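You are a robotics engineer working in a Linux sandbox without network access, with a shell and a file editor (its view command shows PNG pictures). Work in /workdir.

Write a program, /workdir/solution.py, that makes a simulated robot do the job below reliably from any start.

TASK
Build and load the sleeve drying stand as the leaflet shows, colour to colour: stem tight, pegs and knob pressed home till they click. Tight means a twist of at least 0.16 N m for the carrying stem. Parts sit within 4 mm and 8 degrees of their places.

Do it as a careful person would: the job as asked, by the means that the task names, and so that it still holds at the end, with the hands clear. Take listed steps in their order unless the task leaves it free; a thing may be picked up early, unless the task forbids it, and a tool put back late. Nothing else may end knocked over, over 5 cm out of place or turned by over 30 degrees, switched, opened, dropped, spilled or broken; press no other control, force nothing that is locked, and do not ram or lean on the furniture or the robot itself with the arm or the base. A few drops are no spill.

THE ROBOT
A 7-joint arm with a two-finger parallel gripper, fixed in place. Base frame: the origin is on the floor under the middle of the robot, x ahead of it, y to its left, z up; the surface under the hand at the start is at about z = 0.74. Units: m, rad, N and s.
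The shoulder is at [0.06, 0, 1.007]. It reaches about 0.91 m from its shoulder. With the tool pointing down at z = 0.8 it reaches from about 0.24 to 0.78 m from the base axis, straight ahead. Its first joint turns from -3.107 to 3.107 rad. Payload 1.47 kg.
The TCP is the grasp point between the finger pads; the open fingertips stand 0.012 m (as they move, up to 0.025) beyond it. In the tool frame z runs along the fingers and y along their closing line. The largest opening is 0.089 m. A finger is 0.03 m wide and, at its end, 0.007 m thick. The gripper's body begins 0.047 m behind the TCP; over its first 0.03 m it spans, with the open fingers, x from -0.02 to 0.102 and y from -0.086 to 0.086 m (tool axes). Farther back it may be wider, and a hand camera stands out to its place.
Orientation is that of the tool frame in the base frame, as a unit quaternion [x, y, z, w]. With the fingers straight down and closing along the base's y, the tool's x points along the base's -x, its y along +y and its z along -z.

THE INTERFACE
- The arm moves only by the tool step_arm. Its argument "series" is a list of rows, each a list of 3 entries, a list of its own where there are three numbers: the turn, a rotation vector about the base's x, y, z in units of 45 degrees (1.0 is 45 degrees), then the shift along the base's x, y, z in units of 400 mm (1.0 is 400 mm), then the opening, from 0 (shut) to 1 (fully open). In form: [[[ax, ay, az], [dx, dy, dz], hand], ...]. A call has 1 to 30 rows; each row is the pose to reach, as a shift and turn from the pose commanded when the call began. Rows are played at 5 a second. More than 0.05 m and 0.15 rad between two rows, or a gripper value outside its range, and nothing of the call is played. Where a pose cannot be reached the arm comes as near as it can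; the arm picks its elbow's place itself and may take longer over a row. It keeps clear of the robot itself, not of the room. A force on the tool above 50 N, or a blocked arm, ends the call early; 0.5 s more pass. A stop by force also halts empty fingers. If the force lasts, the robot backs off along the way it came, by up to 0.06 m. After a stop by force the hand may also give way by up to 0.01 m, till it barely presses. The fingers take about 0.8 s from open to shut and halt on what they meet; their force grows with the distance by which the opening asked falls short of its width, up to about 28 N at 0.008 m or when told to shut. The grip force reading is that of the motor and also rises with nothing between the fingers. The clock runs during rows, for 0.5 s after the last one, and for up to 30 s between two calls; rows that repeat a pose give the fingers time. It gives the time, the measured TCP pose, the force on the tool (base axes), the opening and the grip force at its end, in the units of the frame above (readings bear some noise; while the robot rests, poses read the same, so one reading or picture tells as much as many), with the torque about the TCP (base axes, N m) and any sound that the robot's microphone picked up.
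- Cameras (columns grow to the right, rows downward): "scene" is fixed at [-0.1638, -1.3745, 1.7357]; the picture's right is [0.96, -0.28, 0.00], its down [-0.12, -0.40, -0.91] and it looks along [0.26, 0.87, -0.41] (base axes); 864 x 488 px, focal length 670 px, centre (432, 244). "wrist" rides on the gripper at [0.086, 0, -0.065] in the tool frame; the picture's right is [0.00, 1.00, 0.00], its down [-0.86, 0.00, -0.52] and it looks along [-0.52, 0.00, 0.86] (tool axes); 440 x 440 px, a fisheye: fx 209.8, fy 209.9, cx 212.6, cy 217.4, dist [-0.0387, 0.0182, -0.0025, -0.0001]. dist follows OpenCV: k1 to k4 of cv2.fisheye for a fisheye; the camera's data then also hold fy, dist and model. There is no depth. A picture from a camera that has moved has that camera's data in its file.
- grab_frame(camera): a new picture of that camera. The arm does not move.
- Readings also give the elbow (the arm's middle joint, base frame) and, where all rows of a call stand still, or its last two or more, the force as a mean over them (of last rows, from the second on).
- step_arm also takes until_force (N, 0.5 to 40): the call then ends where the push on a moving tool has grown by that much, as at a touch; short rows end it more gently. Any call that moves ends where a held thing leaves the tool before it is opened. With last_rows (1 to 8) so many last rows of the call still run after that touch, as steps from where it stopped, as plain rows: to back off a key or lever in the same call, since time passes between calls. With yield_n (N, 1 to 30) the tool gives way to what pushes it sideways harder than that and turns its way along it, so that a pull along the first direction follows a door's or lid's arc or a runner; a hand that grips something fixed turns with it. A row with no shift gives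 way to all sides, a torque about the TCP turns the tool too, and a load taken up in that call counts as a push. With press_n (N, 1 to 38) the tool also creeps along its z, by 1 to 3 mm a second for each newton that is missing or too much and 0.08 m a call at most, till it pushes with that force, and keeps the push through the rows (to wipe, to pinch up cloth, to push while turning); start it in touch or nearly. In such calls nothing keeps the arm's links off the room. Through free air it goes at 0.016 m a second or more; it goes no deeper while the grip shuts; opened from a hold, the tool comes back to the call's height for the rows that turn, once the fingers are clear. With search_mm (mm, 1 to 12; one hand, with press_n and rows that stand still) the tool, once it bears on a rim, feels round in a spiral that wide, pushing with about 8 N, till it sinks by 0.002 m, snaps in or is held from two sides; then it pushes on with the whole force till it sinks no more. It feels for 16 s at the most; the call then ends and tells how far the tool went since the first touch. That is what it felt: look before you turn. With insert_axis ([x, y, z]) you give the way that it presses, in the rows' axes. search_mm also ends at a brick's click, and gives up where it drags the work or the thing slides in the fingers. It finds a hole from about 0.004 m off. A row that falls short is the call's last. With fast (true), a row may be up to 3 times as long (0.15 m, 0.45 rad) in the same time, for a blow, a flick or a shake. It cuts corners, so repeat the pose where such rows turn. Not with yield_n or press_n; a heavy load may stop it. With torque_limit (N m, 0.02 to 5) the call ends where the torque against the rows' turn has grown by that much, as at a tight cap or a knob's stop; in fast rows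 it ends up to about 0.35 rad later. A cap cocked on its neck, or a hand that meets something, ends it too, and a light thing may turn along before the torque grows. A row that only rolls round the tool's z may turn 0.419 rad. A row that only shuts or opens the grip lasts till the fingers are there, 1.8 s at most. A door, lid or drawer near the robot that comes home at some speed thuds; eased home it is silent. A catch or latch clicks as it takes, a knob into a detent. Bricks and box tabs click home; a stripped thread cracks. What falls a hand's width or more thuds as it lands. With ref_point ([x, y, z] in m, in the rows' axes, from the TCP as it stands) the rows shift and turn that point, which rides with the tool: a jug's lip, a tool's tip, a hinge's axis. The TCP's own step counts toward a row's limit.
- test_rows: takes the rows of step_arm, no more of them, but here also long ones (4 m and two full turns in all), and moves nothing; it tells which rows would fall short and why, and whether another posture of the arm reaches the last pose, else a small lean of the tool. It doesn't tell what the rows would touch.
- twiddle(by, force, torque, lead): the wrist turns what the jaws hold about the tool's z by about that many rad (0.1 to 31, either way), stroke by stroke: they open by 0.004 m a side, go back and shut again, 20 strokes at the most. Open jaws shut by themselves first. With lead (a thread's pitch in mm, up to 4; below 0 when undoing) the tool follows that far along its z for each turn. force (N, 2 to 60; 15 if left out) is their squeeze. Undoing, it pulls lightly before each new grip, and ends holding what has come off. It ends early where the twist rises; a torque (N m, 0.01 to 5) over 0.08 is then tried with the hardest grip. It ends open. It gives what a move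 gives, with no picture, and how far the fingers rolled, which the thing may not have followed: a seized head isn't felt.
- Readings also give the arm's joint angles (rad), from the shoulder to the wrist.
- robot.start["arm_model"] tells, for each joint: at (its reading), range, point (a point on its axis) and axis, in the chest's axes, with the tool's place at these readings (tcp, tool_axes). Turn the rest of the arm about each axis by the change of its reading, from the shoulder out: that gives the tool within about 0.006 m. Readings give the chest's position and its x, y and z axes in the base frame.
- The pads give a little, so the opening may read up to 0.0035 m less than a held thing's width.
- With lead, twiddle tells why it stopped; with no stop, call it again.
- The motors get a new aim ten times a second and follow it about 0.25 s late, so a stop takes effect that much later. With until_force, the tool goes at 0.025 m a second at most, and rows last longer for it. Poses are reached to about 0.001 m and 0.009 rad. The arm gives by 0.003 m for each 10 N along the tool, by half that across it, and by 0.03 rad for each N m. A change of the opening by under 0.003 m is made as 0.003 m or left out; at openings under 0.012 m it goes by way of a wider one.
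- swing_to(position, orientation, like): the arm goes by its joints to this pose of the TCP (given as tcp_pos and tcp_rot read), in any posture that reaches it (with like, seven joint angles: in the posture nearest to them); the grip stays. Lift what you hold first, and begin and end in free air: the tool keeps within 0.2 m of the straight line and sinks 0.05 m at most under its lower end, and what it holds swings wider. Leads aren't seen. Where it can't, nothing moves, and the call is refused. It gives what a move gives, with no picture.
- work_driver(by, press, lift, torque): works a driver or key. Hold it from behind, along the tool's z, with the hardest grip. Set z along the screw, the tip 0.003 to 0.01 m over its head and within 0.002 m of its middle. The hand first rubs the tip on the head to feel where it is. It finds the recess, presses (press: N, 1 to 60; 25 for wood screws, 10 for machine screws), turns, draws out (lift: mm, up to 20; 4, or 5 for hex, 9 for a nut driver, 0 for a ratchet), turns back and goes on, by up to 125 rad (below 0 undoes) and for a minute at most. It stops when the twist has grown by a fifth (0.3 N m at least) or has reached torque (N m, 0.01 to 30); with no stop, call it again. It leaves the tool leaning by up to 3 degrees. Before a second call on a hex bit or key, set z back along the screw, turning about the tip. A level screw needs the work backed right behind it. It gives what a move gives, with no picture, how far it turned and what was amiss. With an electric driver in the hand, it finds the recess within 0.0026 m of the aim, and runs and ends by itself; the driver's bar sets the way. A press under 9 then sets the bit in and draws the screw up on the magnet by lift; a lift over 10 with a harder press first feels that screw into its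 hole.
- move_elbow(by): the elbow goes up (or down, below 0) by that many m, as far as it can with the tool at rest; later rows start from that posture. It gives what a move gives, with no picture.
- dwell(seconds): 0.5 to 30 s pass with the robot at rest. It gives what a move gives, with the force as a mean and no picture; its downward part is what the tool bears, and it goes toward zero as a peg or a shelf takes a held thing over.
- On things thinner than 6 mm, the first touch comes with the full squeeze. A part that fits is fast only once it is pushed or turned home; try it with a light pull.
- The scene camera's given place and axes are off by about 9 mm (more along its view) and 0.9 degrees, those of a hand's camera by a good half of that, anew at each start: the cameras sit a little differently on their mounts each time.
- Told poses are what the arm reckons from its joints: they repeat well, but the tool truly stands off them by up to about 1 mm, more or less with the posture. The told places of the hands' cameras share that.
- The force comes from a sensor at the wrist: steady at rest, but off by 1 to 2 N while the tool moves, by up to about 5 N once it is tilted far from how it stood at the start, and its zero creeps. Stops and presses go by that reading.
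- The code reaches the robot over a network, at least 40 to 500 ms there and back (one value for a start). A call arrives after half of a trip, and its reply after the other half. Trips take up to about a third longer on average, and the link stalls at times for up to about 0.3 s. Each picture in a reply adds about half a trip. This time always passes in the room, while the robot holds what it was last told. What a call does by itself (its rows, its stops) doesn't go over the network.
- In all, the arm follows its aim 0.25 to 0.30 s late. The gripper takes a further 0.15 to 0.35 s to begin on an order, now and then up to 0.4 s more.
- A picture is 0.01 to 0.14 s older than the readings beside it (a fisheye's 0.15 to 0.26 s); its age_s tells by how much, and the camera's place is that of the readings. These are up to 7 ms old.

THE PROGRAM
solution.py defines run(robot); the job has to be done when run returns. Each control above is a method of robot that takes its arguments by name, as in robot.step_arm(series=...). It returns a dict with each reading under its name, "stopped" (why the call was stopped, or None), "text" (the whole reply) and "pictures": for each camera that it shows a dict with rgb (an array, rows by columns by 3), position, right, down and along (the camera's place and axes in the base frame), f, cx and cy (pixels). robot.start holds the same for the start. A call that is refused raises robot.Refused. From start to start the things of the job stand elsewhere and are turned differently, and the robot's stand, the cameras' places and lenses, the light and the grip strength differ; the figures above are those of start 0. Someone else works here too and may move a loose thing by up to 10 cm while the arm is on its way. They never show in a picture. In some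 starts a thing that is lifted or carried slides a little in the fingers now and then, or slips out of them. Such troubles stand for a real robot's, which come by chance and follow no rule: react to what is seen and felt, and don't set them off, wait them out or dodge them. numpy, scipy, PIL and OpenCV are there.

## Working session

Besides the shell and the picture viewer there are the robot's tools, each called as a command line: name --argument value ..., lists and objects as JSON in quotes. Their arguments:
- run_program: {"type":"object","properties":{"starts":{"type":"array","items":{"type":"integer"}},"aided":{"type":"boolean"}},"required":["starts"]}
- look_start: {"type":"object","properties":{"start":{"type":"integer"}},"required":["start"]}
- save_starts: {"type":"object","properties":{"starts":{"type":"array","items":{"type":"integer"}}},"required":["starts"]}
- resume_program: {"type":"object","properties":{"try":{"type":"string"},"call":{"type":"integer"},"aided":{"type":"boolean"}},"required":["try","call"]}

Start 0 reads:
time: 0.0
tcp_pos: [0.4777, 0.0926, 1.0082]
tcp_rot: [0.0, 1.0, 0.0, 0.0]
contact_force: [0.0, 0.0, 0.0]
ft_torque: [0.0, 0.0, 0.0]
grip_width: 0.0888
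grasp_force: 0.2
joint angles: [1.656, -0.586, -1.178, 2.066, -0.55, 1.36, -2.468]
elbow: [0.1209, -0.1409, 1.2621]
chest position: [0.0001, -0.0001, 1.0071]
chest axes: [[1.0, -0.0002, 0.0], [0.0002, 1.0, 0.0], [0.0, 0.0, 1.0]]
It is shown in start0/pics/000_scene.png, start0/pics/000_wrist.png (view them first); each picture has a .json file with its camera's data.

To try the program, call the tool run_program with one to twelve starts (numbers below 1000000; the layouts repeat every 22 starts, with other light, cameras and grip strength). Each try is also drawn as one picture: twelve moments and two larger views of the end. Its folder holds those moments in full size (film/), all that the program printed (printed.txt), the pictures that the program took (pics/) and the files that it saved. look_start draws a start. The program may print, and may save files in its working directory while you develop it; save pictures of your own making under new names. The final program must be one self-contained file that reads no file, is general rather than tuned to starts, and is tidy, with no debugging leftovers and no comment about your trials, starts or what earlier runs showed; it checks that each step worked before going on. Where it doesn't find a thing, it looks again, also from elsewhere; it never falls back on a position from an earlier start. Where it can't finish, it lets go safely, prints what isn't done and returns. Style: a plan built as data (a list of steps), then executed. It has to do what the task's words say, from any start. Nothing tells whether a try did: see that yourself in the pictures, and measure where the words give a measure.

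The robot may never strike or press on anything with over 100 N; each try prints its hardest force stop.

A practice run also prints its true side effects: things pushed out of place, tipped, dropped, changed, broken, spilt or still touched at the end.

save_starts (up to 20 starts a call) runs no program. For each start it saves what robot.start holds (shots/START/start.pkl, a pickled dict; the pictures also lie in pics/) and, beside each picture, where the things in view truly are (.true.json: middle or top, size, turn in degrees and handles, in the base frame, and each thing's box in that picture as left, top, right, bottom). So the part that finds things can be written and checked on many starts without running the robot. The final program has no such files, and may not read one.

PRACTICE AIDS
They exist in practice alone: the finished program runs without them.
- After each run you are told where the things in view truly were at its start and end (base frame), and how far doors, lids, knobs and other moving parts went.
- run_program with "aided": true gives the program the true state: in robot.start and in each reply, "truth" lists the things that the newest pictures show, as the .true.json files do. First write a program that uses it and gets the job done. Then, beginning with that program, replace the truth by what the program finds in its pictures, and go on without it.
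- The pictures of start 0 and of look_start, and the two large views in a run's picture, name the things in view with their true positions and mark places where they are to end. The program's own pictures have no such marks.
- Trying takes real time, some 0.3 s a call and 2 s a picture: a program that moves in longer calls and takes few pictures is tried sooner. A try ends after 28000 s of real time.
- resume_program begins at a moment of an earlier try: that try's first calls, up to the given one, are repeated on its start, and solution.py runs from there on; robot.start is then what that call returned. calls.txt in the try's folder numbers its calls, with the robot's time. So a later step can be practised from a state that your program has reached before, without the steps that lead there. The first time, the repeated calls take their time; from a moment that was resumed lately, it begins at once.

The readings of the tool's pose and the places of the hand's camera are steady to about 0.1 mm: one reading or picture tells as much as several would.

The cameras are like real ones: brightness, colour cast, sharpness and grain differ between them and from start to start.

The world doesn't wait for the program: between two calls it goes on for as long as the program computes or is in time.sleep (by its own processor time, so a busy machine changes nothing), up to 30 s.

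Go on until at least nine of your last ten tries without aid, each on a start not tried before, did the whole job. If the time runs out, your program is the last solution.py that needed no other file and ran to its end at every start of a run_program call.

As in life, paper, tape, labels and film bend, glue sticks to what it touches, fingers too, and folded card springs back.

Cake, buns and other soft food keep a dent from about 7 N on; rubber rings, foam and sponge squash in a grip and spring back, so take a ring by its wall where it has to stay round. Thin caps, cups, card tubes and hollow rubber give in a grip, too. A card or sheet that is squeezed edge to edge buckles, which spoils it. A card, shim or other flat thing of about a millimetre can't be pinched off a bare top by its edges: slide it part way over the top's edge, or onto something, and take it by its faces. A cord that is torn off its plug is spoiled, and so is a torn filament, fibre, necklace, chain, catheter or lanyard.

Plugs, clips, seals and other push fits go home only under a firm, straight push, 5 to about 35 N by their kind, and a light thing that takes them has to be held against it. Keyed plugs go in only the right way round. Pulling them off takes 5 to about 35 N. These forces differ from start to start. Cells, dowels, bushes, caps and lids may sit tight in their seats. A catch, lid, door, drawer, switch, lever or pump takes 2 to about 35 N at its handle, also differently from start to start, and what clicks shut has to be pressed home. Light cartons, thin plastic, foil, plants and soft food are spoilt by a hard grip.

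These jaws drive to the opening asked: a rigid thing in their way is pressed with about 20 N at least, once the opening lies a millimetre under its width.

```bash
cd /workdir; ls -laR . | head -50; cat start0/pics/*.json; nproc; free -g; python3 -c "import cv2, scipy, numpy; print(cv2.__version__, scipy.__version__, numpy.__version__)"
```

```text
.:
total 16
drwxr-xr-x  4 agent agent 4096 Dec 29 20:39 .
drwxr-xr-x 22 root  root  4096 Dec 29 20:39 ..
drwxr-xr-x  2 agent agent 4096 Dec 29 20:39 pics
drwxr-xr-x  3 agent agent 4096 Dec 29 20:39 start0

./pics:
total 8
drwxr-xr-x 2 agent agent 4096 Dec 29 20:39 .
drwxr-xr-x 4 agent agent 4096 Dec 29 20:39 ..

./start0:
total 12
drwxr-xr-x 3 agent agent 4096 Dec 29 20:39 .
drwxr-xr-x 4 agent agent 4096 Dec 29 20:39 ..
drwxr-xr-x 2 agent agent 4096 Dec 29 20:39 pics

./start0/pics:
total 1096
drwxr-xr-x 2 agent agent   4096 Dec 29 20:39 .
drwxr-xr-x 3 agent agent   4096 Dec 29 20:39 ..
-rw-r--r-- 1 agent agent    200 Jan  1  1970 000_scene.json
-rw-r--r-- 1 agent agent 757458 Jan  1  1970 000_scene.png
-rw-r--r-- 1 agent agent    273 Jan  1  1970 000_wrist.json
-rw-r--r-- 1 agent agent 345475 Jan  1  1970 000_wrist.png
{"position": [-0.1638, -1.3745, 1.7357], "right": [0.9588, -0.2839, 0.0], "down": [-0.1177, -0.3974, -0.9101], "along": [0.2584, 0.8726, -0.4145], "f": 670.4, "cx": 432.0, "cy": 244.0, "age_s": 0.041}{"position": [0.3914, 0.0924, 1.073], "right": [0.002, 1.0, -0.0008], "down": [0.8554, -0.0012, 0.5179], "along": [0.5179, -0.0017, -0.8554], "f": 209.8, "cx": 212.6, "cy": 217.4, "fy": 209.9, "dist": [-0.0387, 0.0182, -0.0025, -0.0001], "model": "fisheye", "age_s": 0.227}2
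               total        used        free      shared  buff/cache   available
Mem:               3           0           3           0           0           3
Swap:              0           0           0
4.12.0 1.16.1 2.3.5
```

View /workdir/start0/pics/000_scene.png

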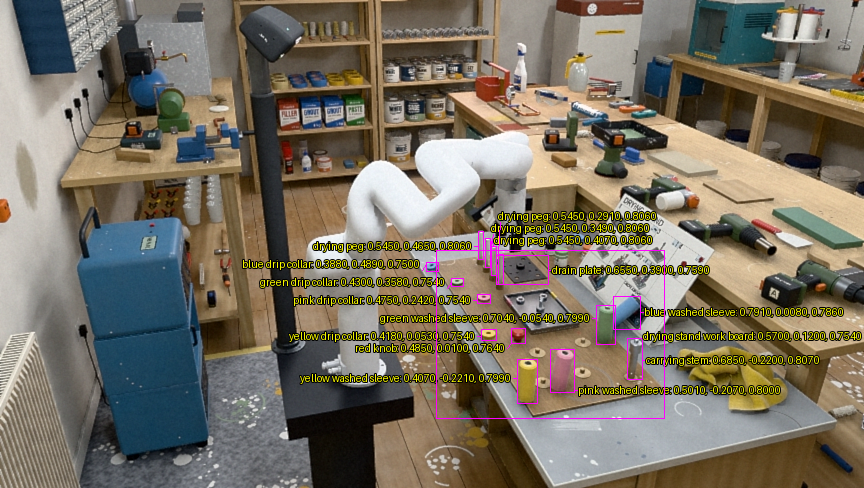

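View /workdir/start0/pics/000_wrist.png

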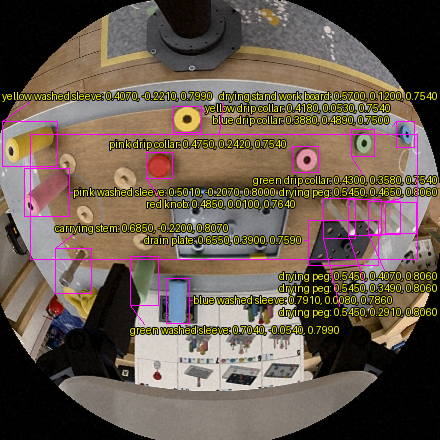

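save_starts --starts '[0,1,2,3,4,5,6,7,8,9,10,11,12,13,14,15,16,17,18,19]'

```text
shots/0: start.pkl, pics/000_scene.true.json, pics/000_wrist.true.json
shots/1: start.pkl, pics/000_scene.true.json, pics/000_wrist.true.json
shots/2: start.pkl, pics/000_scene.true.json, pics/000_wrist.true.json
shots/3: start.pkl, pics/000_scene.true.json, pics/000_wrist.true.json
shots/4: start.pkl, pics/000_scene.true.json, pics/000_wrist.true.json
shots/5: start.pkl, pics/000_scene.true.json, pics/000_wrist.true.json
shots/6: start.pkl, pics/000_scene.true.json, pics/000_wrist.true.json
shots/7: start.pkl, pics/000_scene.true.json, pics/000_wrist.true.json
shots/8: start.pkl, pics/000_scene.true.json, pics/000_wrist.true.json
shots/9: start.pkl, pics/000_scene.true.json, pics/000_wrist.true.json
shots/10: start.pkl, pics/000_scene.true.json, pics/000_wrist.true.json
shots/11: start.pkl, pics/000_scene.true.json, pics/000_wrist.true.json
shots/12: start.pkl, pics/000_scene.true.json, pics/000_wrist.true.json
shots/13: start.pkl, pics/000_scene.true.json, pics/000_wrist.true.json
shots/14: start.pkl, pics/000_scene.true.json, pics/000_wrist.true.json
shots/15: start.pkl, pics/000_scene.true.json, pics/000_wrist.true.json
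shots/16: start.pkl, pics/000_scene.true.json, pics/000_wrist.true.json
shots/17: start.pkl, pics/000_scene.true.json, pics/000_wrist.true.json
shots/18: start.pkl, pics/000_scene.true.json, pics/000_wrist.true.json
shots/19: start.pkl, pics/000_scene.true.json, pics/000_wrist.true.json
```

```bash
cd /workdir; ls -la shots/0 shots/0/pics; cat shots/0/pics/000_scene.true.json; python3 -c "
import pickle
d=pickle.load(open('shots/0/start.pkl','rb'))
for k,v in d.items():
    if k=='pictures':
        for c,p in v.items(): print(c,{a:(b if a!='rgb' else b.shape) for a,b in p.items()})
    else: print(k,v)
"
```

```text
shots/0:
total 1820
drwxr-xr-x  3 agent agent    4096 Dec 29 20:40 .
drwxr-xr-x 22 agent agent    4096 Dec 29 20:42 ..
drwxr-xr-x  2 agent agent    4096 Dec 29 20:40 pics
-rw-r--r--  1 agent agent 1848513 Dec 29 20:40 start.pkl

shots/0/pics:
total 1092
drwxr-xr-x 2 agent agent   4096 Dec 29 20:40 .
drwxr-xr-x 3 agent agent   4096 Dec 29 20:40 ..
-rw-r--r-- 1 agent agent    200 Jan  1  1970 000_scene.json
-rw-r--r-- 1 agent agent 751400 Jan  1  1970 000_scene.png
-rw-r--r-- 1 agent agent   2833 Jan  1  1970 000_scene.true.json
-rw-r--r-- 1 agent agent    273 Jan  1  1970 000_wrist.json
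-rw-r--r-- 1 agent agent 337706 Jan  1  1970 000_wrist.png
-rw-r--r-- 1 agent agent   2825 Jan  1  1970 000_wrist.true.json
{"time_s": 0.0, "things": [{"name": "drain plate", "centre": [0.655, 0.39, 0.759], "size": [0.168, 0.112, 0.02], "yaw": -90.0, "tilt": 0, "foot_top_z": [0.749, 0.769], "box": [496, 255, 548, 284]}, {"name": "pink drip collar", "centre": [0.475, 0.242, 0.754], "size": [0.038, 0.038, 0.01], "yaw": -15.0, "tilt": 0, "foot_top_z": [0.749, 0.759], "box": [477, 294, 490, 303]}, {"name": "pink washed sleeve", "centre": [0.501, -0.207, 0.8], "size": [0.04, 0.038, 0.1], "yaw": 60.0, "tilt": 5, "foot_top_z": [0.749, 0.852], "box": [550, 349, 574, 392]}, {"name": "blue drip collar", "centre": [0.388, 0.489, 0.75], "size": [0.038, 0.038, 0.01], "yaw": -112.0, "tilt": 19, "foot_top_z": [0.738, 0.763], "box": [426, 262, 438, 271]}, {"name": "blue washed sleeve", "centre": [0.791, 0.008, 0.786], "size": [0.04, 0.038, 0.1], "yaw": -15.0, "tilt": 50, "foot_top_z": [0.737, 0.835], "box": [613, 296, 640, 329]}, {"name": "yellow drip collar", "centre": [0.418, 0.053, 0.754], "size": [0.038, 0.038, 0.01], "yaw": -24.0, "tilt": 0, "foot_top_z": [0.749, 0.759], "box": [481, 329, 496, 340]}, {"name": "yellow washed sleeve", "centre": [0.407, -0.221, 0.799], "size": [0.04, 0.038, 0.1], "yaw": -104.0, "tilt": 0, "foot_top_z": [0.749, 0.849], "box": [517, 359, 537, 403]}, {"name": "green drip collar", "centre": [0.43, 0.358, 0.754], "size": [0.038, 0.038, 0.01], "yaw": -136.0, "tilt": 0, "foot_top_z": [0.749, 0.759], "box": [451, 278, 463, 286]}, {"name": "green washed sleeve", "centre": [0.704, -0.054, 0.799], "size": [0.04, 0.038, 0.1], "yaw": -122.0, "tilt": 0, "foot_top_z": [0.749, 0.849], "box": [596, 305, 615, 344]}, {"name": "carrying stem", "centre": [0.685, -0.22, 0.807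], "size": [0.027, 0.027, 0.11], "yaw": -90.0, "tilt": 0, "foot_top_z": [0.752, 0.862], "box": [627, 338, 642, 379]}, {"name": "red knob", "centre": [0.485, 0.01, 0.764], "size": [0.036, 0.036, 0.031], "yaw": 144.0, "tilt": 0, "foot_top_z": [0.749, 0.78], "box": [511, 328, 525, 343]}, {"name": "drying peg", "centre": [0.545, 0.465, 0.806], "size": [0.012, 0.012, 0.115], "yaw": -90.0, "tilt": 0, "foot_top_z": [0.749, 0.864], "box": [478, 231, 483, 259]}, {"name": "drying peg", "centre": [0.545, 0.407, 0.806], "size": [0.012, 0.012, 0.115], "yaw": -90.0, "tilt": 0, "foot_top_z": [0.749, 0.864], "box": [485, 238, 490, 267]}, {"name": "drying peg", "centre": [0.545, 0.349, 0.806], "size": [0.012, 0.012, 0.115], "yaw": -90.0, "tilt": 0, "foot_top_z": [0.749, 0.864], "box": [491, 246, 496, 275]}, {"name": "drying peg", "centre": [0.545, 0.291, 0.806], "size": [0.012, 0.012, 0.115], "yaw": -90.0, "tilt": 0, "foot_top_z": [0.749, 0.864], "box": [498, 254, 503, 284]}, {"name": "drying stand work board", "centre": [0.57, 0.12, 0.754], "size": [0.8, 0.34, 0.029], "yaw": -90.0, "tilt": 0, "foot_top_z": [0.74, 0.769], "box": [436, 250, 664, 418]}]}stopped None
text time: 0.0
tcp_pos: [0.4777, 0.0926, 1.0082]
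tcp_rot: [0.0, 1.0, 0.0, 0.0]
contact_force: [0.0, 0.0, 0.0]
ft_torque: [0.0, 0.0, 0.0]
grip_width: 0.0888
grasp_force: 0.2
joint angles: [1.656, -0.586, -1.178, 2.066, -0.55, 1.36, -2.468]
elbow: [0.1209, -0.1409, 1.2621]
chest position: [0.0001, -0.0001, 1.0071]
chest axes: [[1.0, -0.0002, 0.0], [0.0002, 1.0, 0.0], [0.0, 0.0, 1.0]]
time 0.0
tcp_pos [0.4777, 0.0926, 1.0082]
tcp_rot [0.0, 1.0, 0.0, 0.0]
contact_force [0.0, 0.0, 0.0]
ft_torque [0.0, 0.0, 0.0]
grip_width 0.0888
grasp_force 0.2
joint angles [1.656, -0.586, -1.178, 2.066, -0.55, 1.36, -2.468]
elbow [0.1209, -0.1409, 1.2621]
chest position [0.0001, -0.0001, 1.0071]
chest axes [[1.0, -0.0002, 0.0], [0.0002, 1.0, 0.0], [0.0, 0.0, 1.0]]
scene {'position': array([-0.1638, -1.3745,  1.7357]), 'right': array([ 0.9588, -0.2839,  0.    ]), 'down': array([-0.1177, -0.3974, -0.9101]), 'along': array([ 0.2584,  0.8726, -0.4145]), 'f': 670.4, 'cx': 432.0, 'cy': 244.0, 'age_s': 0.041, 'rgb': (488, 864, 3)}
wrist {'position': array([0.3914, 0.0924, 1.073 ]), 'right': array([ 2.e-03,  1.e+00, -8.e-04]), 'down': array([ 0.8554, -0.0012,  0.5179]), 'along': array([ 0.5179, -0.0017, -0.8554]), 'f': 209.8, 'cx': 212.6, 'cy': 217.4, 'fy': 209.9, 'dist': array([-0.0387,  0.0182, -0.0025, -0.0001]), 'model': 'fisheye', 'age_s': 0.227, 'rgb': (440, 440, 3)}
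arm_model {'at': [1.65579, -0.58626, -1.17792, 2.0663, -0.55065, 1.35996, -2.4672], 'range': [[-3.05433, 3.05433], [-2.02458, 2.05949], [-3.05433, 3.05433], [-0.05236, 3.15905], [-3.05433, 3.05433], [-1.65806, 3.10669], [-3.05433, 3.05433]], 'point': [[0.06, 0.0, 0.0], [0.06, 0.0, 0.0], [0.0737, -0.1615, 0.2441], [0.1207, -0.1407, 0.2552], [0.4183, 0.0454, 0.248], [0.4183, 0.0454, 0.248], [0.4777, 0.0928, 0.151]], 'axis': [[0.0, 0.0, 1.0], [-0.9964, -0.0848, 0.0], [0.0469, -0.5512, 0.833], [-0.4468, 0.7343, 0.5111], [0.7637, 0.6106, -0.2097], [-0.6246, 0.781, -0.0006], [0.0, -0.0008, -1.0]], 'slides': [False, False, False, False, False, False, False], 'tcp': [0.4777, 0.0927, 0.0012], 'tool_axes': [[-1.0, -0.0001, 0.0], [-0.0001, 1.0, -0.0008], [0.0, -0.0008, -1.0]]}
```

save_starts --starts '[20,21,22,23]'

```text
shots/20: start.pkl, pics/000_scene.true.json, pics/000_wrist.true.json
shots/21: start.pkl, pics/000_scene.true.json, pics/000_wrist.true.json
shots/22: start.pkl, pics/000_scene.true.json, pics/000_wrist.true.json
shots/23: start.pkl, pics/000_scene.true.json, pics/000_wrist.true.json
```

```bash
cd /workdir; mkdir -p v; python3 -c "
import cv2,numpy as np
a=cv2.imread('shots/0/pics/000_scene.png')[180:440,400:740]
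cv2.imwrite('v/a.png',cv2.resize(a,None,fx=4,fy=4,interpolation=cv2.INTER_CUBIC))
a=cv2.imread('shots/0/pics/000_wrist.png')
cv2.imwrite('v/b.png',cv2.resize(a,None,fx=3,fy=3,interpolation=cv2.INTER_CUBIC))
"
```

```text
(no output)
```

View /workdir/v/a.png

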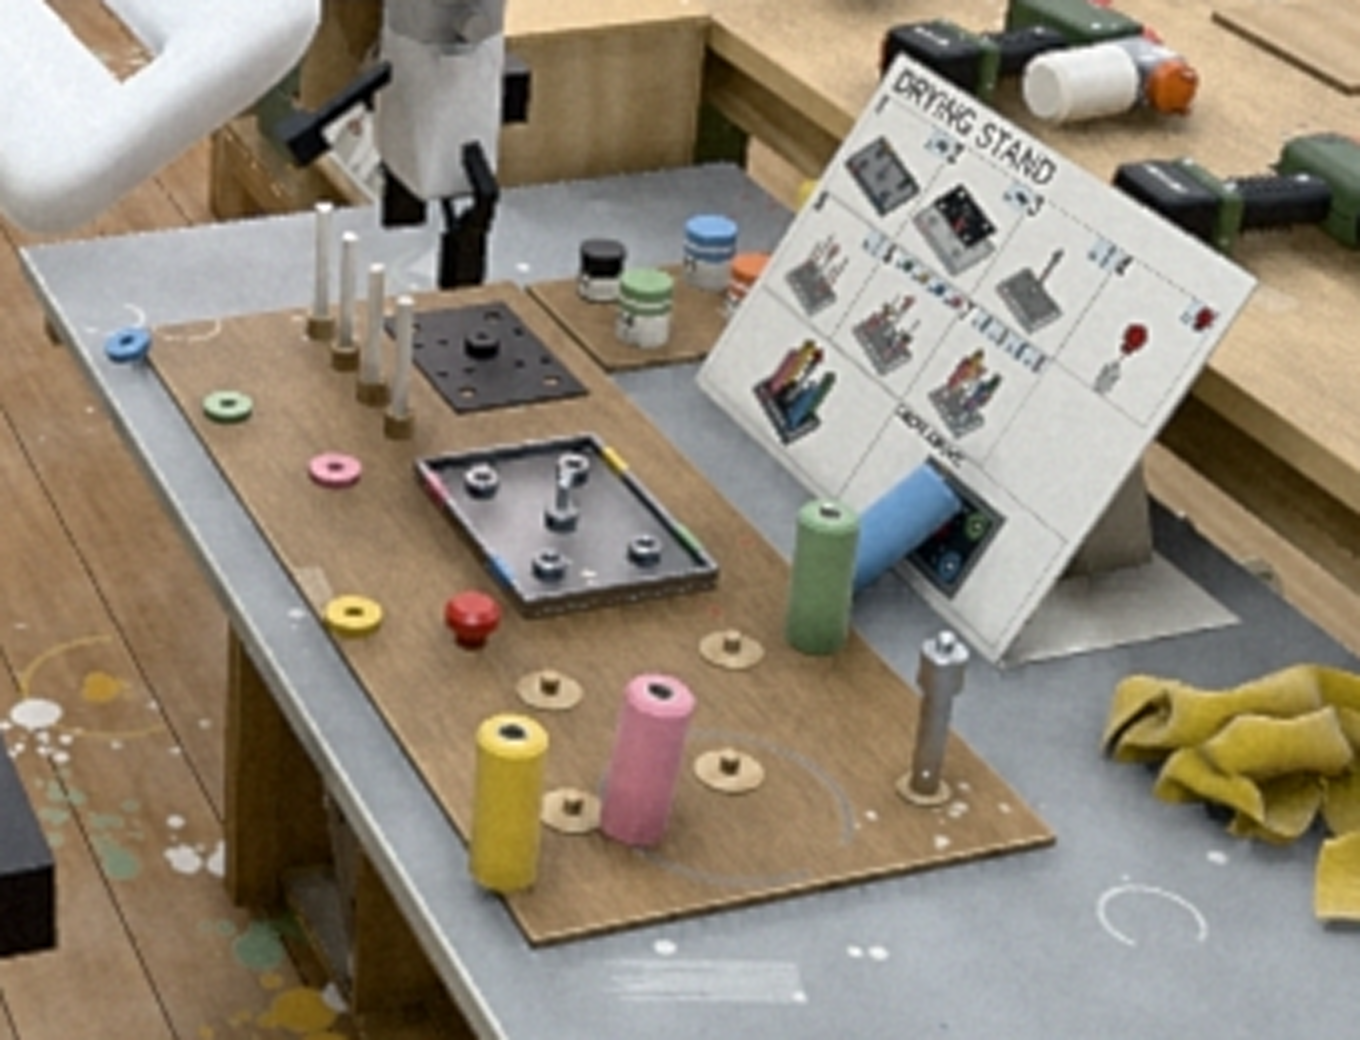

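View /workdir/v/b.png

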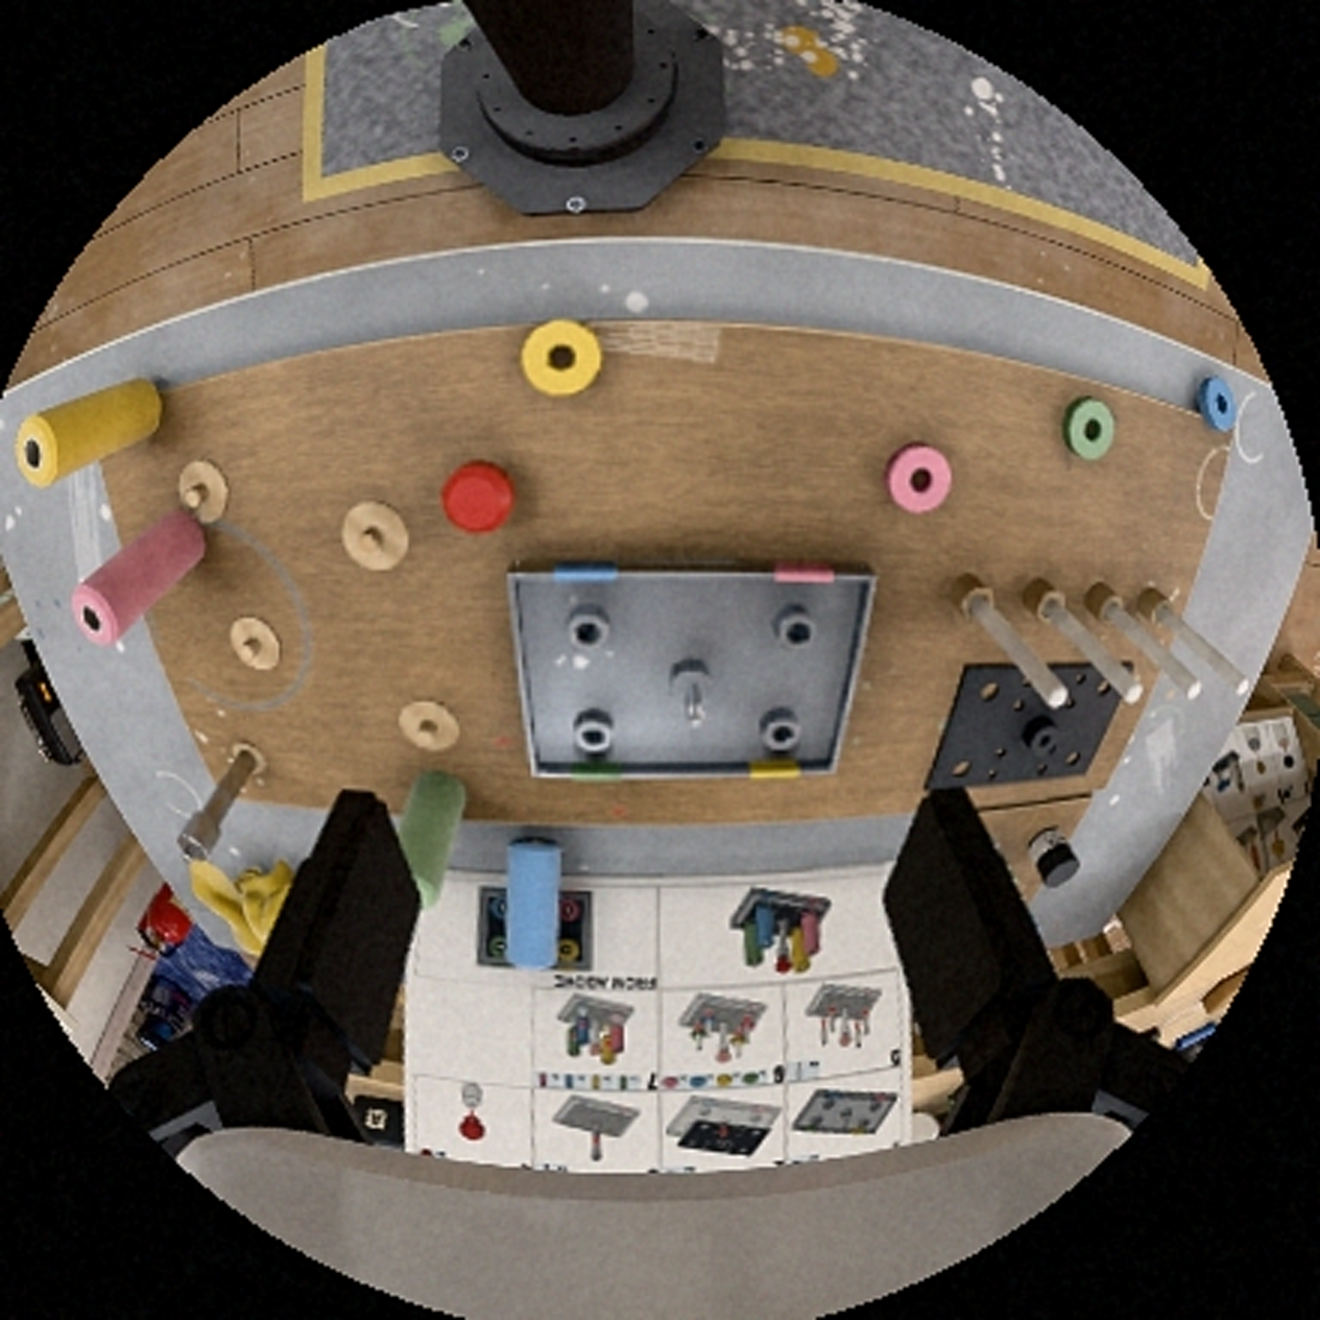

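```bash
cd /workdir; python3 -c "
import json,pickle
for s in range(24):
    d=pickle.load(open(f'shots/{s}/start.pkl','rb'))
    print('=====',s,d['tcp_pos'],d['tcp_rot'],d['chest position'],d['pictures']['scene']['position'])
    t={}
    for c in ['scene','wrist']:
        for th in json.load(open(f'shots/{s}/pics/000_{c}.true.json'))['things']:
            t[(th['name'],tuple(th['centre']))]=th
    for k in sorted(t):
        th=t[k]
        if s<6 or th['tilt']>0 or 'board' in th['name'] or 'plate' in th['name']: print('  ',th['name'],th['centre'],th['size'],th['yaw'],th['tilt'],th['foot_top_z'])
"
```

```text
===== 0 [0.4777, 0.0926, 1.0082] [0.0, 1.0, 0.0, 0.0] [0.0001, -0.0001, 1.0071] [-0.1638 -1.3745  1.7357]
   blue drip collar [0.388, 0.489, 0.75] [0.038, 0.038, 0.01] -112.0 19 [0.738, 0.763]
   blue washed sleeve [0.791, 0.008, 0.786] [0.04, 0.038, 0.1] -15.0 50 [0.737, 0.835]
   carrying stem [0.685, -0.22, 0.807] [0.027, 0.027, 0.11] -90.0 0 [0.752, 0.862]
   drain plate [0.655, 0.39, 0.759] [0.168, 0.112, 0.02] -90.0 0 [0.749, 0.769]
   drying peg [0.545, 0.291, 0.806] [0.012, 0.012, 0.115] -90.0 0 [0.749, 0.864]
   drying peg [0.545, 0.349, 0.806] [0.012, 0.012, 0.115] -90.0 0 [0.749, 0.864]
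   drying peg [0.545, 0.407, 0.806] [0.012, 0.012, 0.115] -90.0 0 [0.749, 0.864]
   drying peg [0.545, 0.465, 0.806] [0.012, 0.012, 0.115] -90.0 0 [0.749, 0.864]
   drying stand work board [0.57, 0.12, 0.754] [0.8, 0.34, 0.029] -90.0 0 [0.74, 0.769]
   green drip collar [0.43, 0.358, 0.754] [0.038, 0.038, 0.01] -136.0 0 [0.749, 0.759]
   green washed sleeve [0.704, -0.054, 0.799] [0.04, 0.038, 0.1] -122.0 0 [0.749, 0.849]
   pink drip collar [0.475, 0.242, 0.754] [0.038, 0.038, 0.01] -15.0 0 [0.749, 0.759]
   pink washed sleeve [0.501, -0.207, 0.8] [0.04, 0.038, 0.1] 60.0 5 [0.749, 0.852]
   red knob [0.485, 0.01, 0.764] [0.036, 0.036, 0.031] 144.0 0 [0.749, 0.78]
   yellow drip collar [0.418, 0.053, 0.754] [0.038, 0.038, 0.01] -24.0 0 [0.749, 0.759]
   yellow washed sleeve [0.407, -0.221, 0.799] [0.04, 0.038, 0.1] -104.0 0 [0.749, 0.849]
===== 1 [0.1918, 0.334, 1.0182] [0.0, 1.0, 0.0, 0.0] [-0.0001, 0.0003, 1.007] [-0.58    2.995   1.9763]
   blue drip collar [0.349, 0.411, 0.754] [0.038, 0.038, 0.01] -109.0 0 [0.749, 0.759]
   blue washed sleeve [0.563, 0.008, 0.799] [0.04, 0.038, 0.1] -79.0 0 [0.749, 0.849]
   carrying stem [0.535, -0.17, 0.807] [0.027, 0.027, 0.11] -90.0 0 [0.752, 0.862]
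   drain plate [0.513, 0.522, 0.759] [0.168, 0.112, 0.02] 15.0 0 [0.749, 0.769]
   drying peg [0.395, 0.341, 0.806] [0.012, 0.012, 0.115] -90.0 0 [0.749, 0.864]
   drying peg [0.395, 0.399, 0.806] [0.012, 0.012, 0.115] -90.0 0 [0.749, 0.864]
   drying peg [0.395, 0.457, 0.806] [0.012, 0.012, 0.115] -90.0 0 [0.749, 0.864]
   drying peg [0.395, 0.515, 0.806] [0.012, 0.012, 0.115] -90.0 0 [0.749, 0.864]
   drying stand work board [0.42, 0.17, 0.754] [0.8, 0.34, 0.029] -90.0 0 [0.74, 0.769]
   green drip collar [0.235, 0.416, 0.75] [0.038, 0.038, 0.01] 83.0 16 [0.739, 0.761]
   green washed sleeve [0.272, 0.01, 0.799] [0.04, 0.038, 0.1] 72.0 0 [0.749, 0.849]
   pink drip collar [0.328, 0.189, 0.754] [0.038, 0.038, 0.01] -79.0 0 [0.749, 0.759]
   pink washed sleeve [0.352, -0.164, 0.799] [0.04, 0.038, 0.1] -124.0 0 [0.749, 0.849]
   red knob [0.522, 0.336, 0.764] [0.036, 0.036, 0.031] -38.0 0 [0.749, 0.78]
   yellow drip collar [0.555, 0.226, 0.754] [0.038, 0.038, 0.01] -89.0 0 [0.749, 0.759]
   yellow washed sleeve [0.48, -0.08, 0.799] [0.04, 0.038, 0.1] 107.0 0 [0.749, 0.849]
===== 2 [0.4141, -0.0283, 1.0427] [0.0, 1.0, 0.0, 0.0] [0.0002, -0.0001, 1.0071] [-0.5949  2.5089  1.8464]
   blue drip collar [0.508, 0.481, 0.754] [0.038, 0.038, 0.01] 89.0 0 [0.749, 0.759]
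   blue washed sleeve [0.607, -0.062, 0.799] [0.04, 0.038, 0.1] -117.0 0 [0.749, 0.849]
   carrying stem [0.685, -0.22, 0.807] [0.027, 0.027, 0.11] -90.0 0 [0.752, 0.862]
   drain plate [0.684, 0.426, 0.759] [0.168, 0.112, 0.02] -80.0 0 [0.749, 0.769]
   drying peg [0.545, 0.291, 0.806] [0.012, 0.012, 0.115] -90.0 0 [0.749, 0.864]
   drying peg [0.545, 0.349, 0.806] [0.012, 0.012, 0.115] -90.0 0 [0.749, 0.864]
   drying peg [0.545, 0.407, 0.806] [0.012, 0.012, 0.115] -90.0 0 [0.749, 0.864]
   drying peg [0.545, 0.465, 0.806] [0.012, 0.012, 0.115] -90.0 0 [0.749, 0.864]
   drying stand work board [0.57, 0.12, 0.754] [0.8, 0.34, 0.029] -90.0 0 [0.74, 0.769]
   green drip collar [0.427, 0.444, 0.754] [0.038, 0.038, 0.01] 115.0 0 [0.749, 0.759]
   green washed sleeve [0.439, -0.059, 0.799] [0.04, 0.038, 0.1] -28.0 0 [0.749, 0.849]
   pink drip collar [0.406, 0.286, 0.754] [0.038, 0.038, 0.01] -78.0 0 [0.749, 0.759]
   pink washed sleeve [0.478, -0.276, 0.799] [0.04, 0.038, 0.1] -100.0 0 [0.749, 0.849]
   red knob [0.469, 0.087, 0.764] [0.036, 0.036, 0.031] -105.0 0 [0.749, 0.78]
   yellow drip collar [0.478, 0.262, 0.754] [0.038, 0.038, 0.01] -20.0 0 [0.749, 0.759]
   yellow washed sleeve [0.577, -0.246, 0.799] [0.04, 0.038, 0.1] -96.0 0 [0.749, 0.849]
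===== 3 [0.455, -0.2795, 1.0284] [0.0, 1.0, 0.001, 0.001] [0.0002, -0.0001, 1.0069] [ 0.1609 -1.0922  1.6392]
   blue drip collar [0.381, 0.396, 0.754] [0.038, 0.038, 0.01] 149.0 0 [0.749, 0.759]
   blue washed sleeve [0.494, -0.1, 0.799] [0.04, 0.038, 0.1] 130.0 0 [0.749, 0.849]
   carrying stem [0.585, -0.27, 0.807] [0.027, 0.027, 0.11] -90.0 0 [0.752, 0.862]
   drain plate [0.555, 0.34, 0.759] [0.168, 0.112, 0.02] -90.0 0 [0.749, 0.769]
   drying peg [0.445, 0.241, 0.806] [0.012, 0.012, 0.115] -90.0 0 [0.749, 0.864]
   drying peg [0.445, 0.299, 0.806] [0.012, 0.012, 0.115] -90.0 0 [0.749, 0.864]
   drying peg [0.445, 0.357, 0.806] [0.012, 0.012, 0.115] -90.0 0 [0.749, 0.864]
   drying peg [0.445, 0.415, 0.806] [0.012, 0.012, 0.115] -90.0 0 [0.749, 0.864]
   drying stand foot [0.5, 0.07, 0.776] [0.2, 0.144, 0.054] -90.0 0 [0.749, 0.803]
   green drip collar [0.351, 0.48, 0.751] [0.038, 0.038, 0.01] -178.0 19 [0.74, 0.762]
   green washed sleeve [0.691, -0.037, 0.786] [0.04, 0.038, 0.1] -137.0 51 [0.733, 0.838]
   pink drip collar [0.344, 0.232, 0.754] [0.038, 0.038, 0.01] -90.0 0 [0.749, 0.759]
   pink washed sleeve [0.487, -0.284, 0.799] [0.04, 0.038, 0.1] -141.0 0 [0.749, 0.849]
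   red knob [0.372, -0.043, 0.764] [0.036, 0.036, 0.031] -147.0 0 [0.749, 0.78]
   yellow drip collar [0.323, 0.097, 0.754] [0.038, 0.038, 0.01] 44.0 0 [0.749, 0.759]
   yellow washed sleeve [0.311, -0.206, 0.799] [0.04, 0.038, 0.1] 78.0 0 [0.749, 0.849]
===== 4 [0.4616, 0.0346, 1.0373] [0.001, 1.0, 0.0, 0.0] [-0.0, 0.0001, 1.0069] [ 0.0689 -1.1395  1.5585]
   blue drip collar [0.442, 0.406, 0.754] [0.038, 0.038, 0.01] 119.0 0 [0.749, 0.759]
   blue washed sleeve [0.607, 0.009, 0.799] [0.04, 0.038, 0.1] 148.0 0 [0.749, 0.849]
   carrying stem [0.685, -0.17, 0.807] [0.027, 0.027, 0.11] -90.0 0 [0.752, 0.862]
   drain plate [0.677, 0.411, 0.759] [0.168, 0.112, 0.02] -84.0 0 [0.749, 0.769]
   drying peg [0.545, 0.341, 0.806] [0.012, 0.012, 0.115] -90.0 0 [0.749, 0.864]
   drying peg [0.545, 0.399, 0.806] [0.012, 0.012, 0.115] -90.0 0 [0.749, 0.864]
   drying peg [0.545, 0.457, 0.806] [0.012, 0.012, 0.115] -90.0 0 [0.749, 0.864]
   drying peg [0.545, 0.515, 0.806] [0.012, 0.012, 0.115] -90.0 0 [0.749, 0.864]
   drying stand work board [0.57, 0.17, 0.754] [0.8, 0.34, 0.029] -90.0 0 [0.74, 0.769]
   green drip collar [0.397, 0.509, 0.753] [0.038, 0.038, 0.01] -51.0 26 [0.737, 0.769]
   green washed sleeve [0.7, -0.009, 0.799] [0.04, 0.038, 0.1] -47.0 0 [0.749, 0.849]
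   pink drip collar [0.722, 0.208, 0.754] [0.038, 0.038, 0.01] -175.0 0 [0.749, 0.759]
   pink washed sleeve [0.701, -0.306, 0.759] [0.04, 0.038, 0.1] 178.0 90 [0.734, 0.784]
   red knob [0.444, 0.165, 0.764] [0.036, 0.036, 0.031] 164.0 0 [0.749, 0.78]
   yellow drip collar [0.42, 0.225, 0.754] [0.038, 0.038, 0.01] -63.0 0 [0.749, 0.759]
   yellow washed sleeve [0.444, -0.1, 0.799] [0.04, 0.038, 0.1] 29.0 0 [0.749, 0.849]
===== 5 [0.4054, -0.223, 1.042] [0.0, 1.0, 0.0, 0.0] [-0.0, 0.0001, 1.0069] [-0.5967  2.7885  2.104 ]
   blue drip collar [0.285, 0.304, 0.75] [0.038, 0.038, 0.01] 161.0 16 [0.738, 0.761]
   blue washed sleeve [0.301, -0.005, 0.799] [0.04, 0.038, 0.1] -28.0 0 [0.749, 0.849]
   carrying stem [0.585, -0.27, 0.807] [0.027, 0.027, 0.11] -90.0 0 [0.752, 0.862]
   drain plate [0.564, 0.391, 0.759] [0.168, 0.112, 0.02] -77.0 0 [0.749, 0.769]
   drying peg [0.445, 0.241, 0.806] [0.012, 0.012, 0.115] -90.0 0 [0.749, 0.864]
   drying peg [0.445, 0.299, 0.806] [0.012, 0.012, 0.115] -90.0 0 [0.749, 0.864]
   drying peg [0.445, 0.357, 0.806] [0.012, 0.012, 0.115] -90.0 0 [0.749, 0.864]
   drying peg [0.445, 0.415, 0.806] [0.012, 0.012, 0.115] -90.0 0 [0.749, 0.864]
   drying stand foot [0.5, 0.07, 0.776] [0.2, 0.144, 0.054] -90.0 0 [0.749, 0.803]
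   green drip collar [0.356, 0.478, 0.751] [0.038, 0.038, 0.01] 166.0 21 [0.738, 0.764]
   green washed sleeve [0.638, -0.09, 0.799] [0.04, 0.038, 0.1] 162.0 0 [0.749, 0.849]
   pink drip collar [0.336, 0.095, 0.754] [0.038, 0.038, 0.01] 0.0 0 [0.749, 0.759]
   pink washed sleeve [0.5, -0.172, 0.799] [0.04, 0.038, 0.1] -107.0 0 [0.749, 0.849]
   red knob [0.609, 0.072, 0.764] [0.036, 0.036, 0.031] -80.0 0 [0.749, 0.78]
   yellow drip collar [0.556, 0.232, 0.754] [0.038, 0.038, 0.01] -53.0 0 [0.749, 0.759]
   yellow washed sleeve [0.433, -0.244, 0.799] [0.04, 0.038, 0.1] -159.0 0 [0.749, 0.849]
===== 6 [0.4426, -0.1348, 1.0361] [0.001, 1.0, 0.0, 0.0] [-0.0001, -0.0001, 1.007] [-0.2829 -1.5103  1.3267]
   drain plate [0.642, 0.481, 0.759] [0.168, 0.112, 0.02] -90.0 0 [0.749, 0.769]
   pink washed sleeve [0.517, -0.252, 0.759] [0.04, 0.038, 0.1] 0.0 90 [0.74, 0.778]
===== 7 [0.4363, 0.0768, 1.0726] [0.001, 1.0, 0.0, 0.0] [0.0, -0.0, 1.0069] [-0.8036  2.7086  1.5762]
   drain plate [0.548, 0.541, 0.759] [0.168, 0.112, 0.02] 84.0 0 [0.749, 0.769]
   green drip collar [0.365, 0.626, 0.752] [0.038, 0.038, 0.01] 163.0 24 [0.737, 0.766]
===== 8 [0.2783, 0.3343, 1.0453] [0.0, 1.0, 0.0, 0.0] [0.0001, 0.0, 1.007] [ 0.0199 -0.3189  2.1691]
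   drain plate [0.611, 0.371, 0.759] [0.168, 0.112, 0.02] -119.0 0 [0.749, 0.769]
   drying stand work board [0.52, 0.12, 0.754] [0.8, 0.34, 0.029] -90.0 0 [0.74, 0.769]
   green drip collar [0.366, 0.525, 0.752] [0.038, 0.038, 0.01] -138.0 24 [0.737, 0.768]
===== 9 [0.4819, 0.0801, 1.0641] [0.0, 1.0, 0.0, 0.0] [-0.0002, 0.0001, 1.0072] [-0.7957  2.7686  1.9794]
   blue washed sleeve [0.684, 0.014, 0.787] [0.04, 0.038, 0.1] -27.0 47 [0.734, 0.839]
   drain plate [0.561, 0.305, 0.759] [0.168, 0.112, 0.02] -60.0 0 [0.749, 0.769]
   green drip collar [0.296, 0.328, 0.752] [0.038, 0.038, 0.01] 39.0 25 [0.737, 0.768]
===== 10 [0.3769, 0.1067, 1.0967] [0.0, 1.0, 0.0, -0.001] [0.0001, 0.0, 1.0069] [ 0.1675 -0.6823  1.6267]
   drain plate [0.592, 0.516, 0.759] [0.168, 0.112, 0.02] 98.0 0 [0.749, 0.769]
===== 11 [0.4573, -0.0731, 1.0105] [0.0, 1.0, 0.0, 0.0] [0.0, 0.0002, 1.0069] [ 0.2427 -0.462   2.1013]
   drain plate [0.662, 0.45, 0.759] [0.168, 0.112, 0.02] 84.0 0 [0.749, 0.769]
   drying stand work board [0.57, 0.22, 0.754] [0.8, 0.34, 0.029] -90.0 0 [0.74, 0.769]
   green drip collar [0.396, 0.6, 0.752] [0.038, 0.038, 0.01] -151.0 26 [0.737, 0.768]
   yellow washed sleeve [0.732, -0.26, 0.759] [0.04, 0.038, 0.1] -175.0 90 [0.734, 0.784]
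===== 12 [0.2189, 0.3397, 1.058] [0.001, 1.0, 0.0, 0.0] [-0.0001, 0.0002, 1.0069] [-0.4681  2.789   1.6077]
   drain plate [0.573, 0.507, 0.759] [0.168, 0.112, 0.02] -114.0 0 [0.749, 0.769]
   drying stand work board [0.47, 0.17, 0.754] [0.8, 0.34, 0.029] -90.0 0 [0.74, 0.769]
   green drip collar [0.388, 0.581, 0.751] [0.038, 0.038, 0.01] -101.0 18 [0.739, 0.762]
   pink washed sleeve [0.344, -0.156, 0.801] [0.04, 0.038, 0.1] -41.0 6 [0.749, 0.852]
===== 13 [0.4121, 0.3397, 1.0314] [0.0, 1.0, 0.0, 0.0] [-0.0, 0.0001, 1.0071] [-0.0278 -0.7881  1.2219]
   blue drip collar [0.293, 0.353, 0.751] [0.038, 0.038, 0.01] 90.0 21 [0.74, 0.763]
   blue washed sleeve [0.523, -0.136, 0.8] [0.04, 0.038, 0.1] 92.0 5 [0.748, 0.852]
   drain plate [0.555, 0.34, 0.759] [0.168, 0.112, 0.02] -90.0 0 [0.749, 0.769]
===== 14 [0.3446, 0.129, 1.014] [0.0, 1.0, -0.002, 0.0] [-0.0, 0.0001, 1.007] [-0.0717 -0.7681  1.2499]
   blue drip collar [0.338, 0.435, 0.75] [0.038, 0.038, 0.01] -98.0 17 [0.739, 0.761]
   drain plate [0.607, 0.416, 0.759] [0.168, 0.112, 0.02] -90.0 0 [0.749, 0.769]
   drying stand work board [0.52, 0.17, 0.754] [0.8, 0.34, 0.029] -90.0 0 [0.74, 0.769]
   green drip collar [0.343, 0.557, 0.751] [0.038, 0.038, 0.01] 1.0 21 [0.74, 0.763]
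===== 15 [0.3706, 0.2779, 1.0842] [0.0, 1.0, 0.0, -0.001] [-0.0002, 0.0001, 1.007] [ 0.3575 -0.715   1.2434]
   blue drip collar [0.384, 0.445, 0.75] [0.038, 0.038, 0.01] 91.0 15 [0.74, 0.76]
   blue washed sleeve [0.615, -0.027, 0.8] [0.04, 0.038, 0.1] 8.0 5 [0.748, 0.853]
   drain plate [0.654, 0.527, 0.759] [0.168, 0.112, 0.02] -64.0 0 [0.749, 0.769]
   drying stand work board [0.57, 0.17, 0.754] [0.8, 0.34, 0.029] -90.0 0 [0.74, 0.769]
===== 16 [0.4243, 0.1844, 1.0807] [0.0, 1.0, 0.0, 0.0] [-0.0, -0.0002, 1.0071] [-0.8552  2.6407  1.6896]
   blue washed sleeve [0.275, 0.001, 0.768] [0.04, 0.038, 0.1] -66.0 90 [0.741, 0.795]
   drain plate [0.478, 0.456, 0.759] [0.168, 0.112, 0.02] -89.0 0 [0.749, 0.769]
===== 17 [0.414, 0.0975, 1.0192] [0.0, 1.0, 0.0, 0.0] [0.0001, 0.0001, 1.0069] [-0.0198 -0.3725  2.173 ]
   drain plate [0.488, 0.304, 0.759] [0.168, 0.112, 0.02] 93.0 0 [0.749, 0.769]
   yellow washed sleeve [0.463, -0.24, 0.8] [0.04, 0.038, 0.1] 100.0 6 [0.748, 0.853]
===== 18 [0.4661, 0.0099, 1.0824] [0.001, 1.0, 0.0, 0.0] [-0.0, 0.0001, 1.007] [-0.6394  2.6341  1.4201]
   drain plate [0.555, 0.29, 0.759] [0.168, 0.112, 0.02] -90.0 0 [0.749, 0.769]
===== 19 [0.4571, 0.0712, 1.0149] [0.001, 1.0, 0.0, 0.0] [-0.0, -0.0001, 1.0072] [-0.3822 -1.331   1.545 ]
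   blue washed sleeve [0.744, 0.26, 0.783] [0.04, 0.038, 0.1] -28.0 54 [0.734, 0.832]
   drain plate [0.612, 0.586, 0.759] [0.168, 0.112, 0.02] 176.0 0 [0.749, 0.769]
===== 20 [0.4549, 0.0851, 0.994] [0.0, 1.0, 0.0, 0.0] [0.0, -0.0001, 1.0071] [-0.2233 -1.4956  1.4645]
   blue drip collar [0.391, 0.496, 0.751] [0.038, 0.038, 0.01] 13.0 20 [0.739, 0.764]
   blue washed sleeve [0.798, -0.013, 0.781] [0.04, 0.038, 0.1] -83.0 60 [0.736, 0.826]
   drain plate [0.661, 0.425, 0.759] [0.168, 0.112, 0.02] -59.0 0 [0.749, 0.769]
   drying stand work board [0.57, 0.12, 0.754] [0.8, 0.34, 0.029] -90.0 0 [0.74, 0.769]
   green drip collar [0.469, 0.53, 0.751] [0.038, 0.038, 0.01] 35.0 19 [0.738, 0.764]
===== 21 [0.4478, 0.1161, 1.0016] [0.001, 1.0, 0.0, 0.0] [0.0001, -0.0, 1.007] [-0.4076  2.8107  2.0857]
   blue washed sleeve [0.44, -0.188, 0.801] [0.04, 0.038, 0.1] -108.0 7 [0.748, 0.853]
   drain plate [0.628, 0.386, 0.759] [0.168, 0.112, 0.02] -97.0 0 [0.749, 0.769]
   green drip collar [0.442, 0.43, 0.751] [0.038, 0.038, 0.01] 69.0 20 [0.738, 0.764]
===== 22 [0.4397, 0.0422, 1.0889] [0.0, 1.0, 0.001, 0.001] [-0.0001, -0.0, 1.0069] [ 0.0378 -0.3361  2.1349]
   blue drip collar [0.388, 0.489, 0.75] [0.038, 0.038, 0.01] -112.0 19 [0.738, 0.763]
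   blue washed sleeve [0.791, 0.008, 0.786] [0.04, 0.038, 0.1] -15.0 50 [0.737, 0.835]
   drain plate [0.655, 0.39, 0.759] [0.168, 0.112, 0.02] -90.0 0 [0.749, 0.769]
   drying stand work board [0.57, 0.12, 0.754] [0.8, 0.34, 0.029] -90.0 0 [0.74, 0.769]
   pink washed sleeve [0.501, -0.207, 0.8] [0.04, 0.038, 0.1] 60.0 5 [0.749, 0.852]
===== 23 [0.4606, -0.0509, 1.0114] [-0.001, 1.0, -0.001, 0.001] [0.0, -0.0, 1.007] [-0.6162  2.9143  2.0852]
   drain plate [0.513, 0.522, 0.759] [0.168, 0.112, 0.02] 15.0 0 [0.749, 0.769]
   drying stand work board [0.42, 0.17, 0.754] [0.8, 0.34, 0.029] -90.0 0 [0.74, 0.769]
   green drip collar [0.235, 0.416, 0.75] [0.038, 0.038, 0.01] 83.0 16 [0.739, 0.761]
```

```bash
cd /workdir; python3 -c "
import cv2,numpy as np
for k in range(2):
    ims=[cv2.imread(f'shots/{s}/pics/000_wrist.png') for s in range(k*12,k*12+12)]
    for i,im in enumerate(ims): cv2.putText(im,str(k*12+i),(5,25),0,0.9,(255,255,255),2)
    cv2.imwrite(f'v/w{k}.png',np.vstack([np.hstack(ims[r*4:r*4+4]) for r in range(3)]))
    ims=[cv2.resize(cv2.imread(f'shots/{s}/pics/000_scene.png'),(576,325),interpolation=cv2.INTER_AREA) for s in range(k*12,k*12+12)]
    for i,im in enumerate(ims): cv2.putText(im,str(k*12+i),(5,25),0,0.9,(255,255,255),2)
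    cv2.imwrite(f'v/s{k}.png',np.vstack([np.hstack(ims[r*3:r*3+3]) for r in range(4)]))
"
```

```text
(no output)
```

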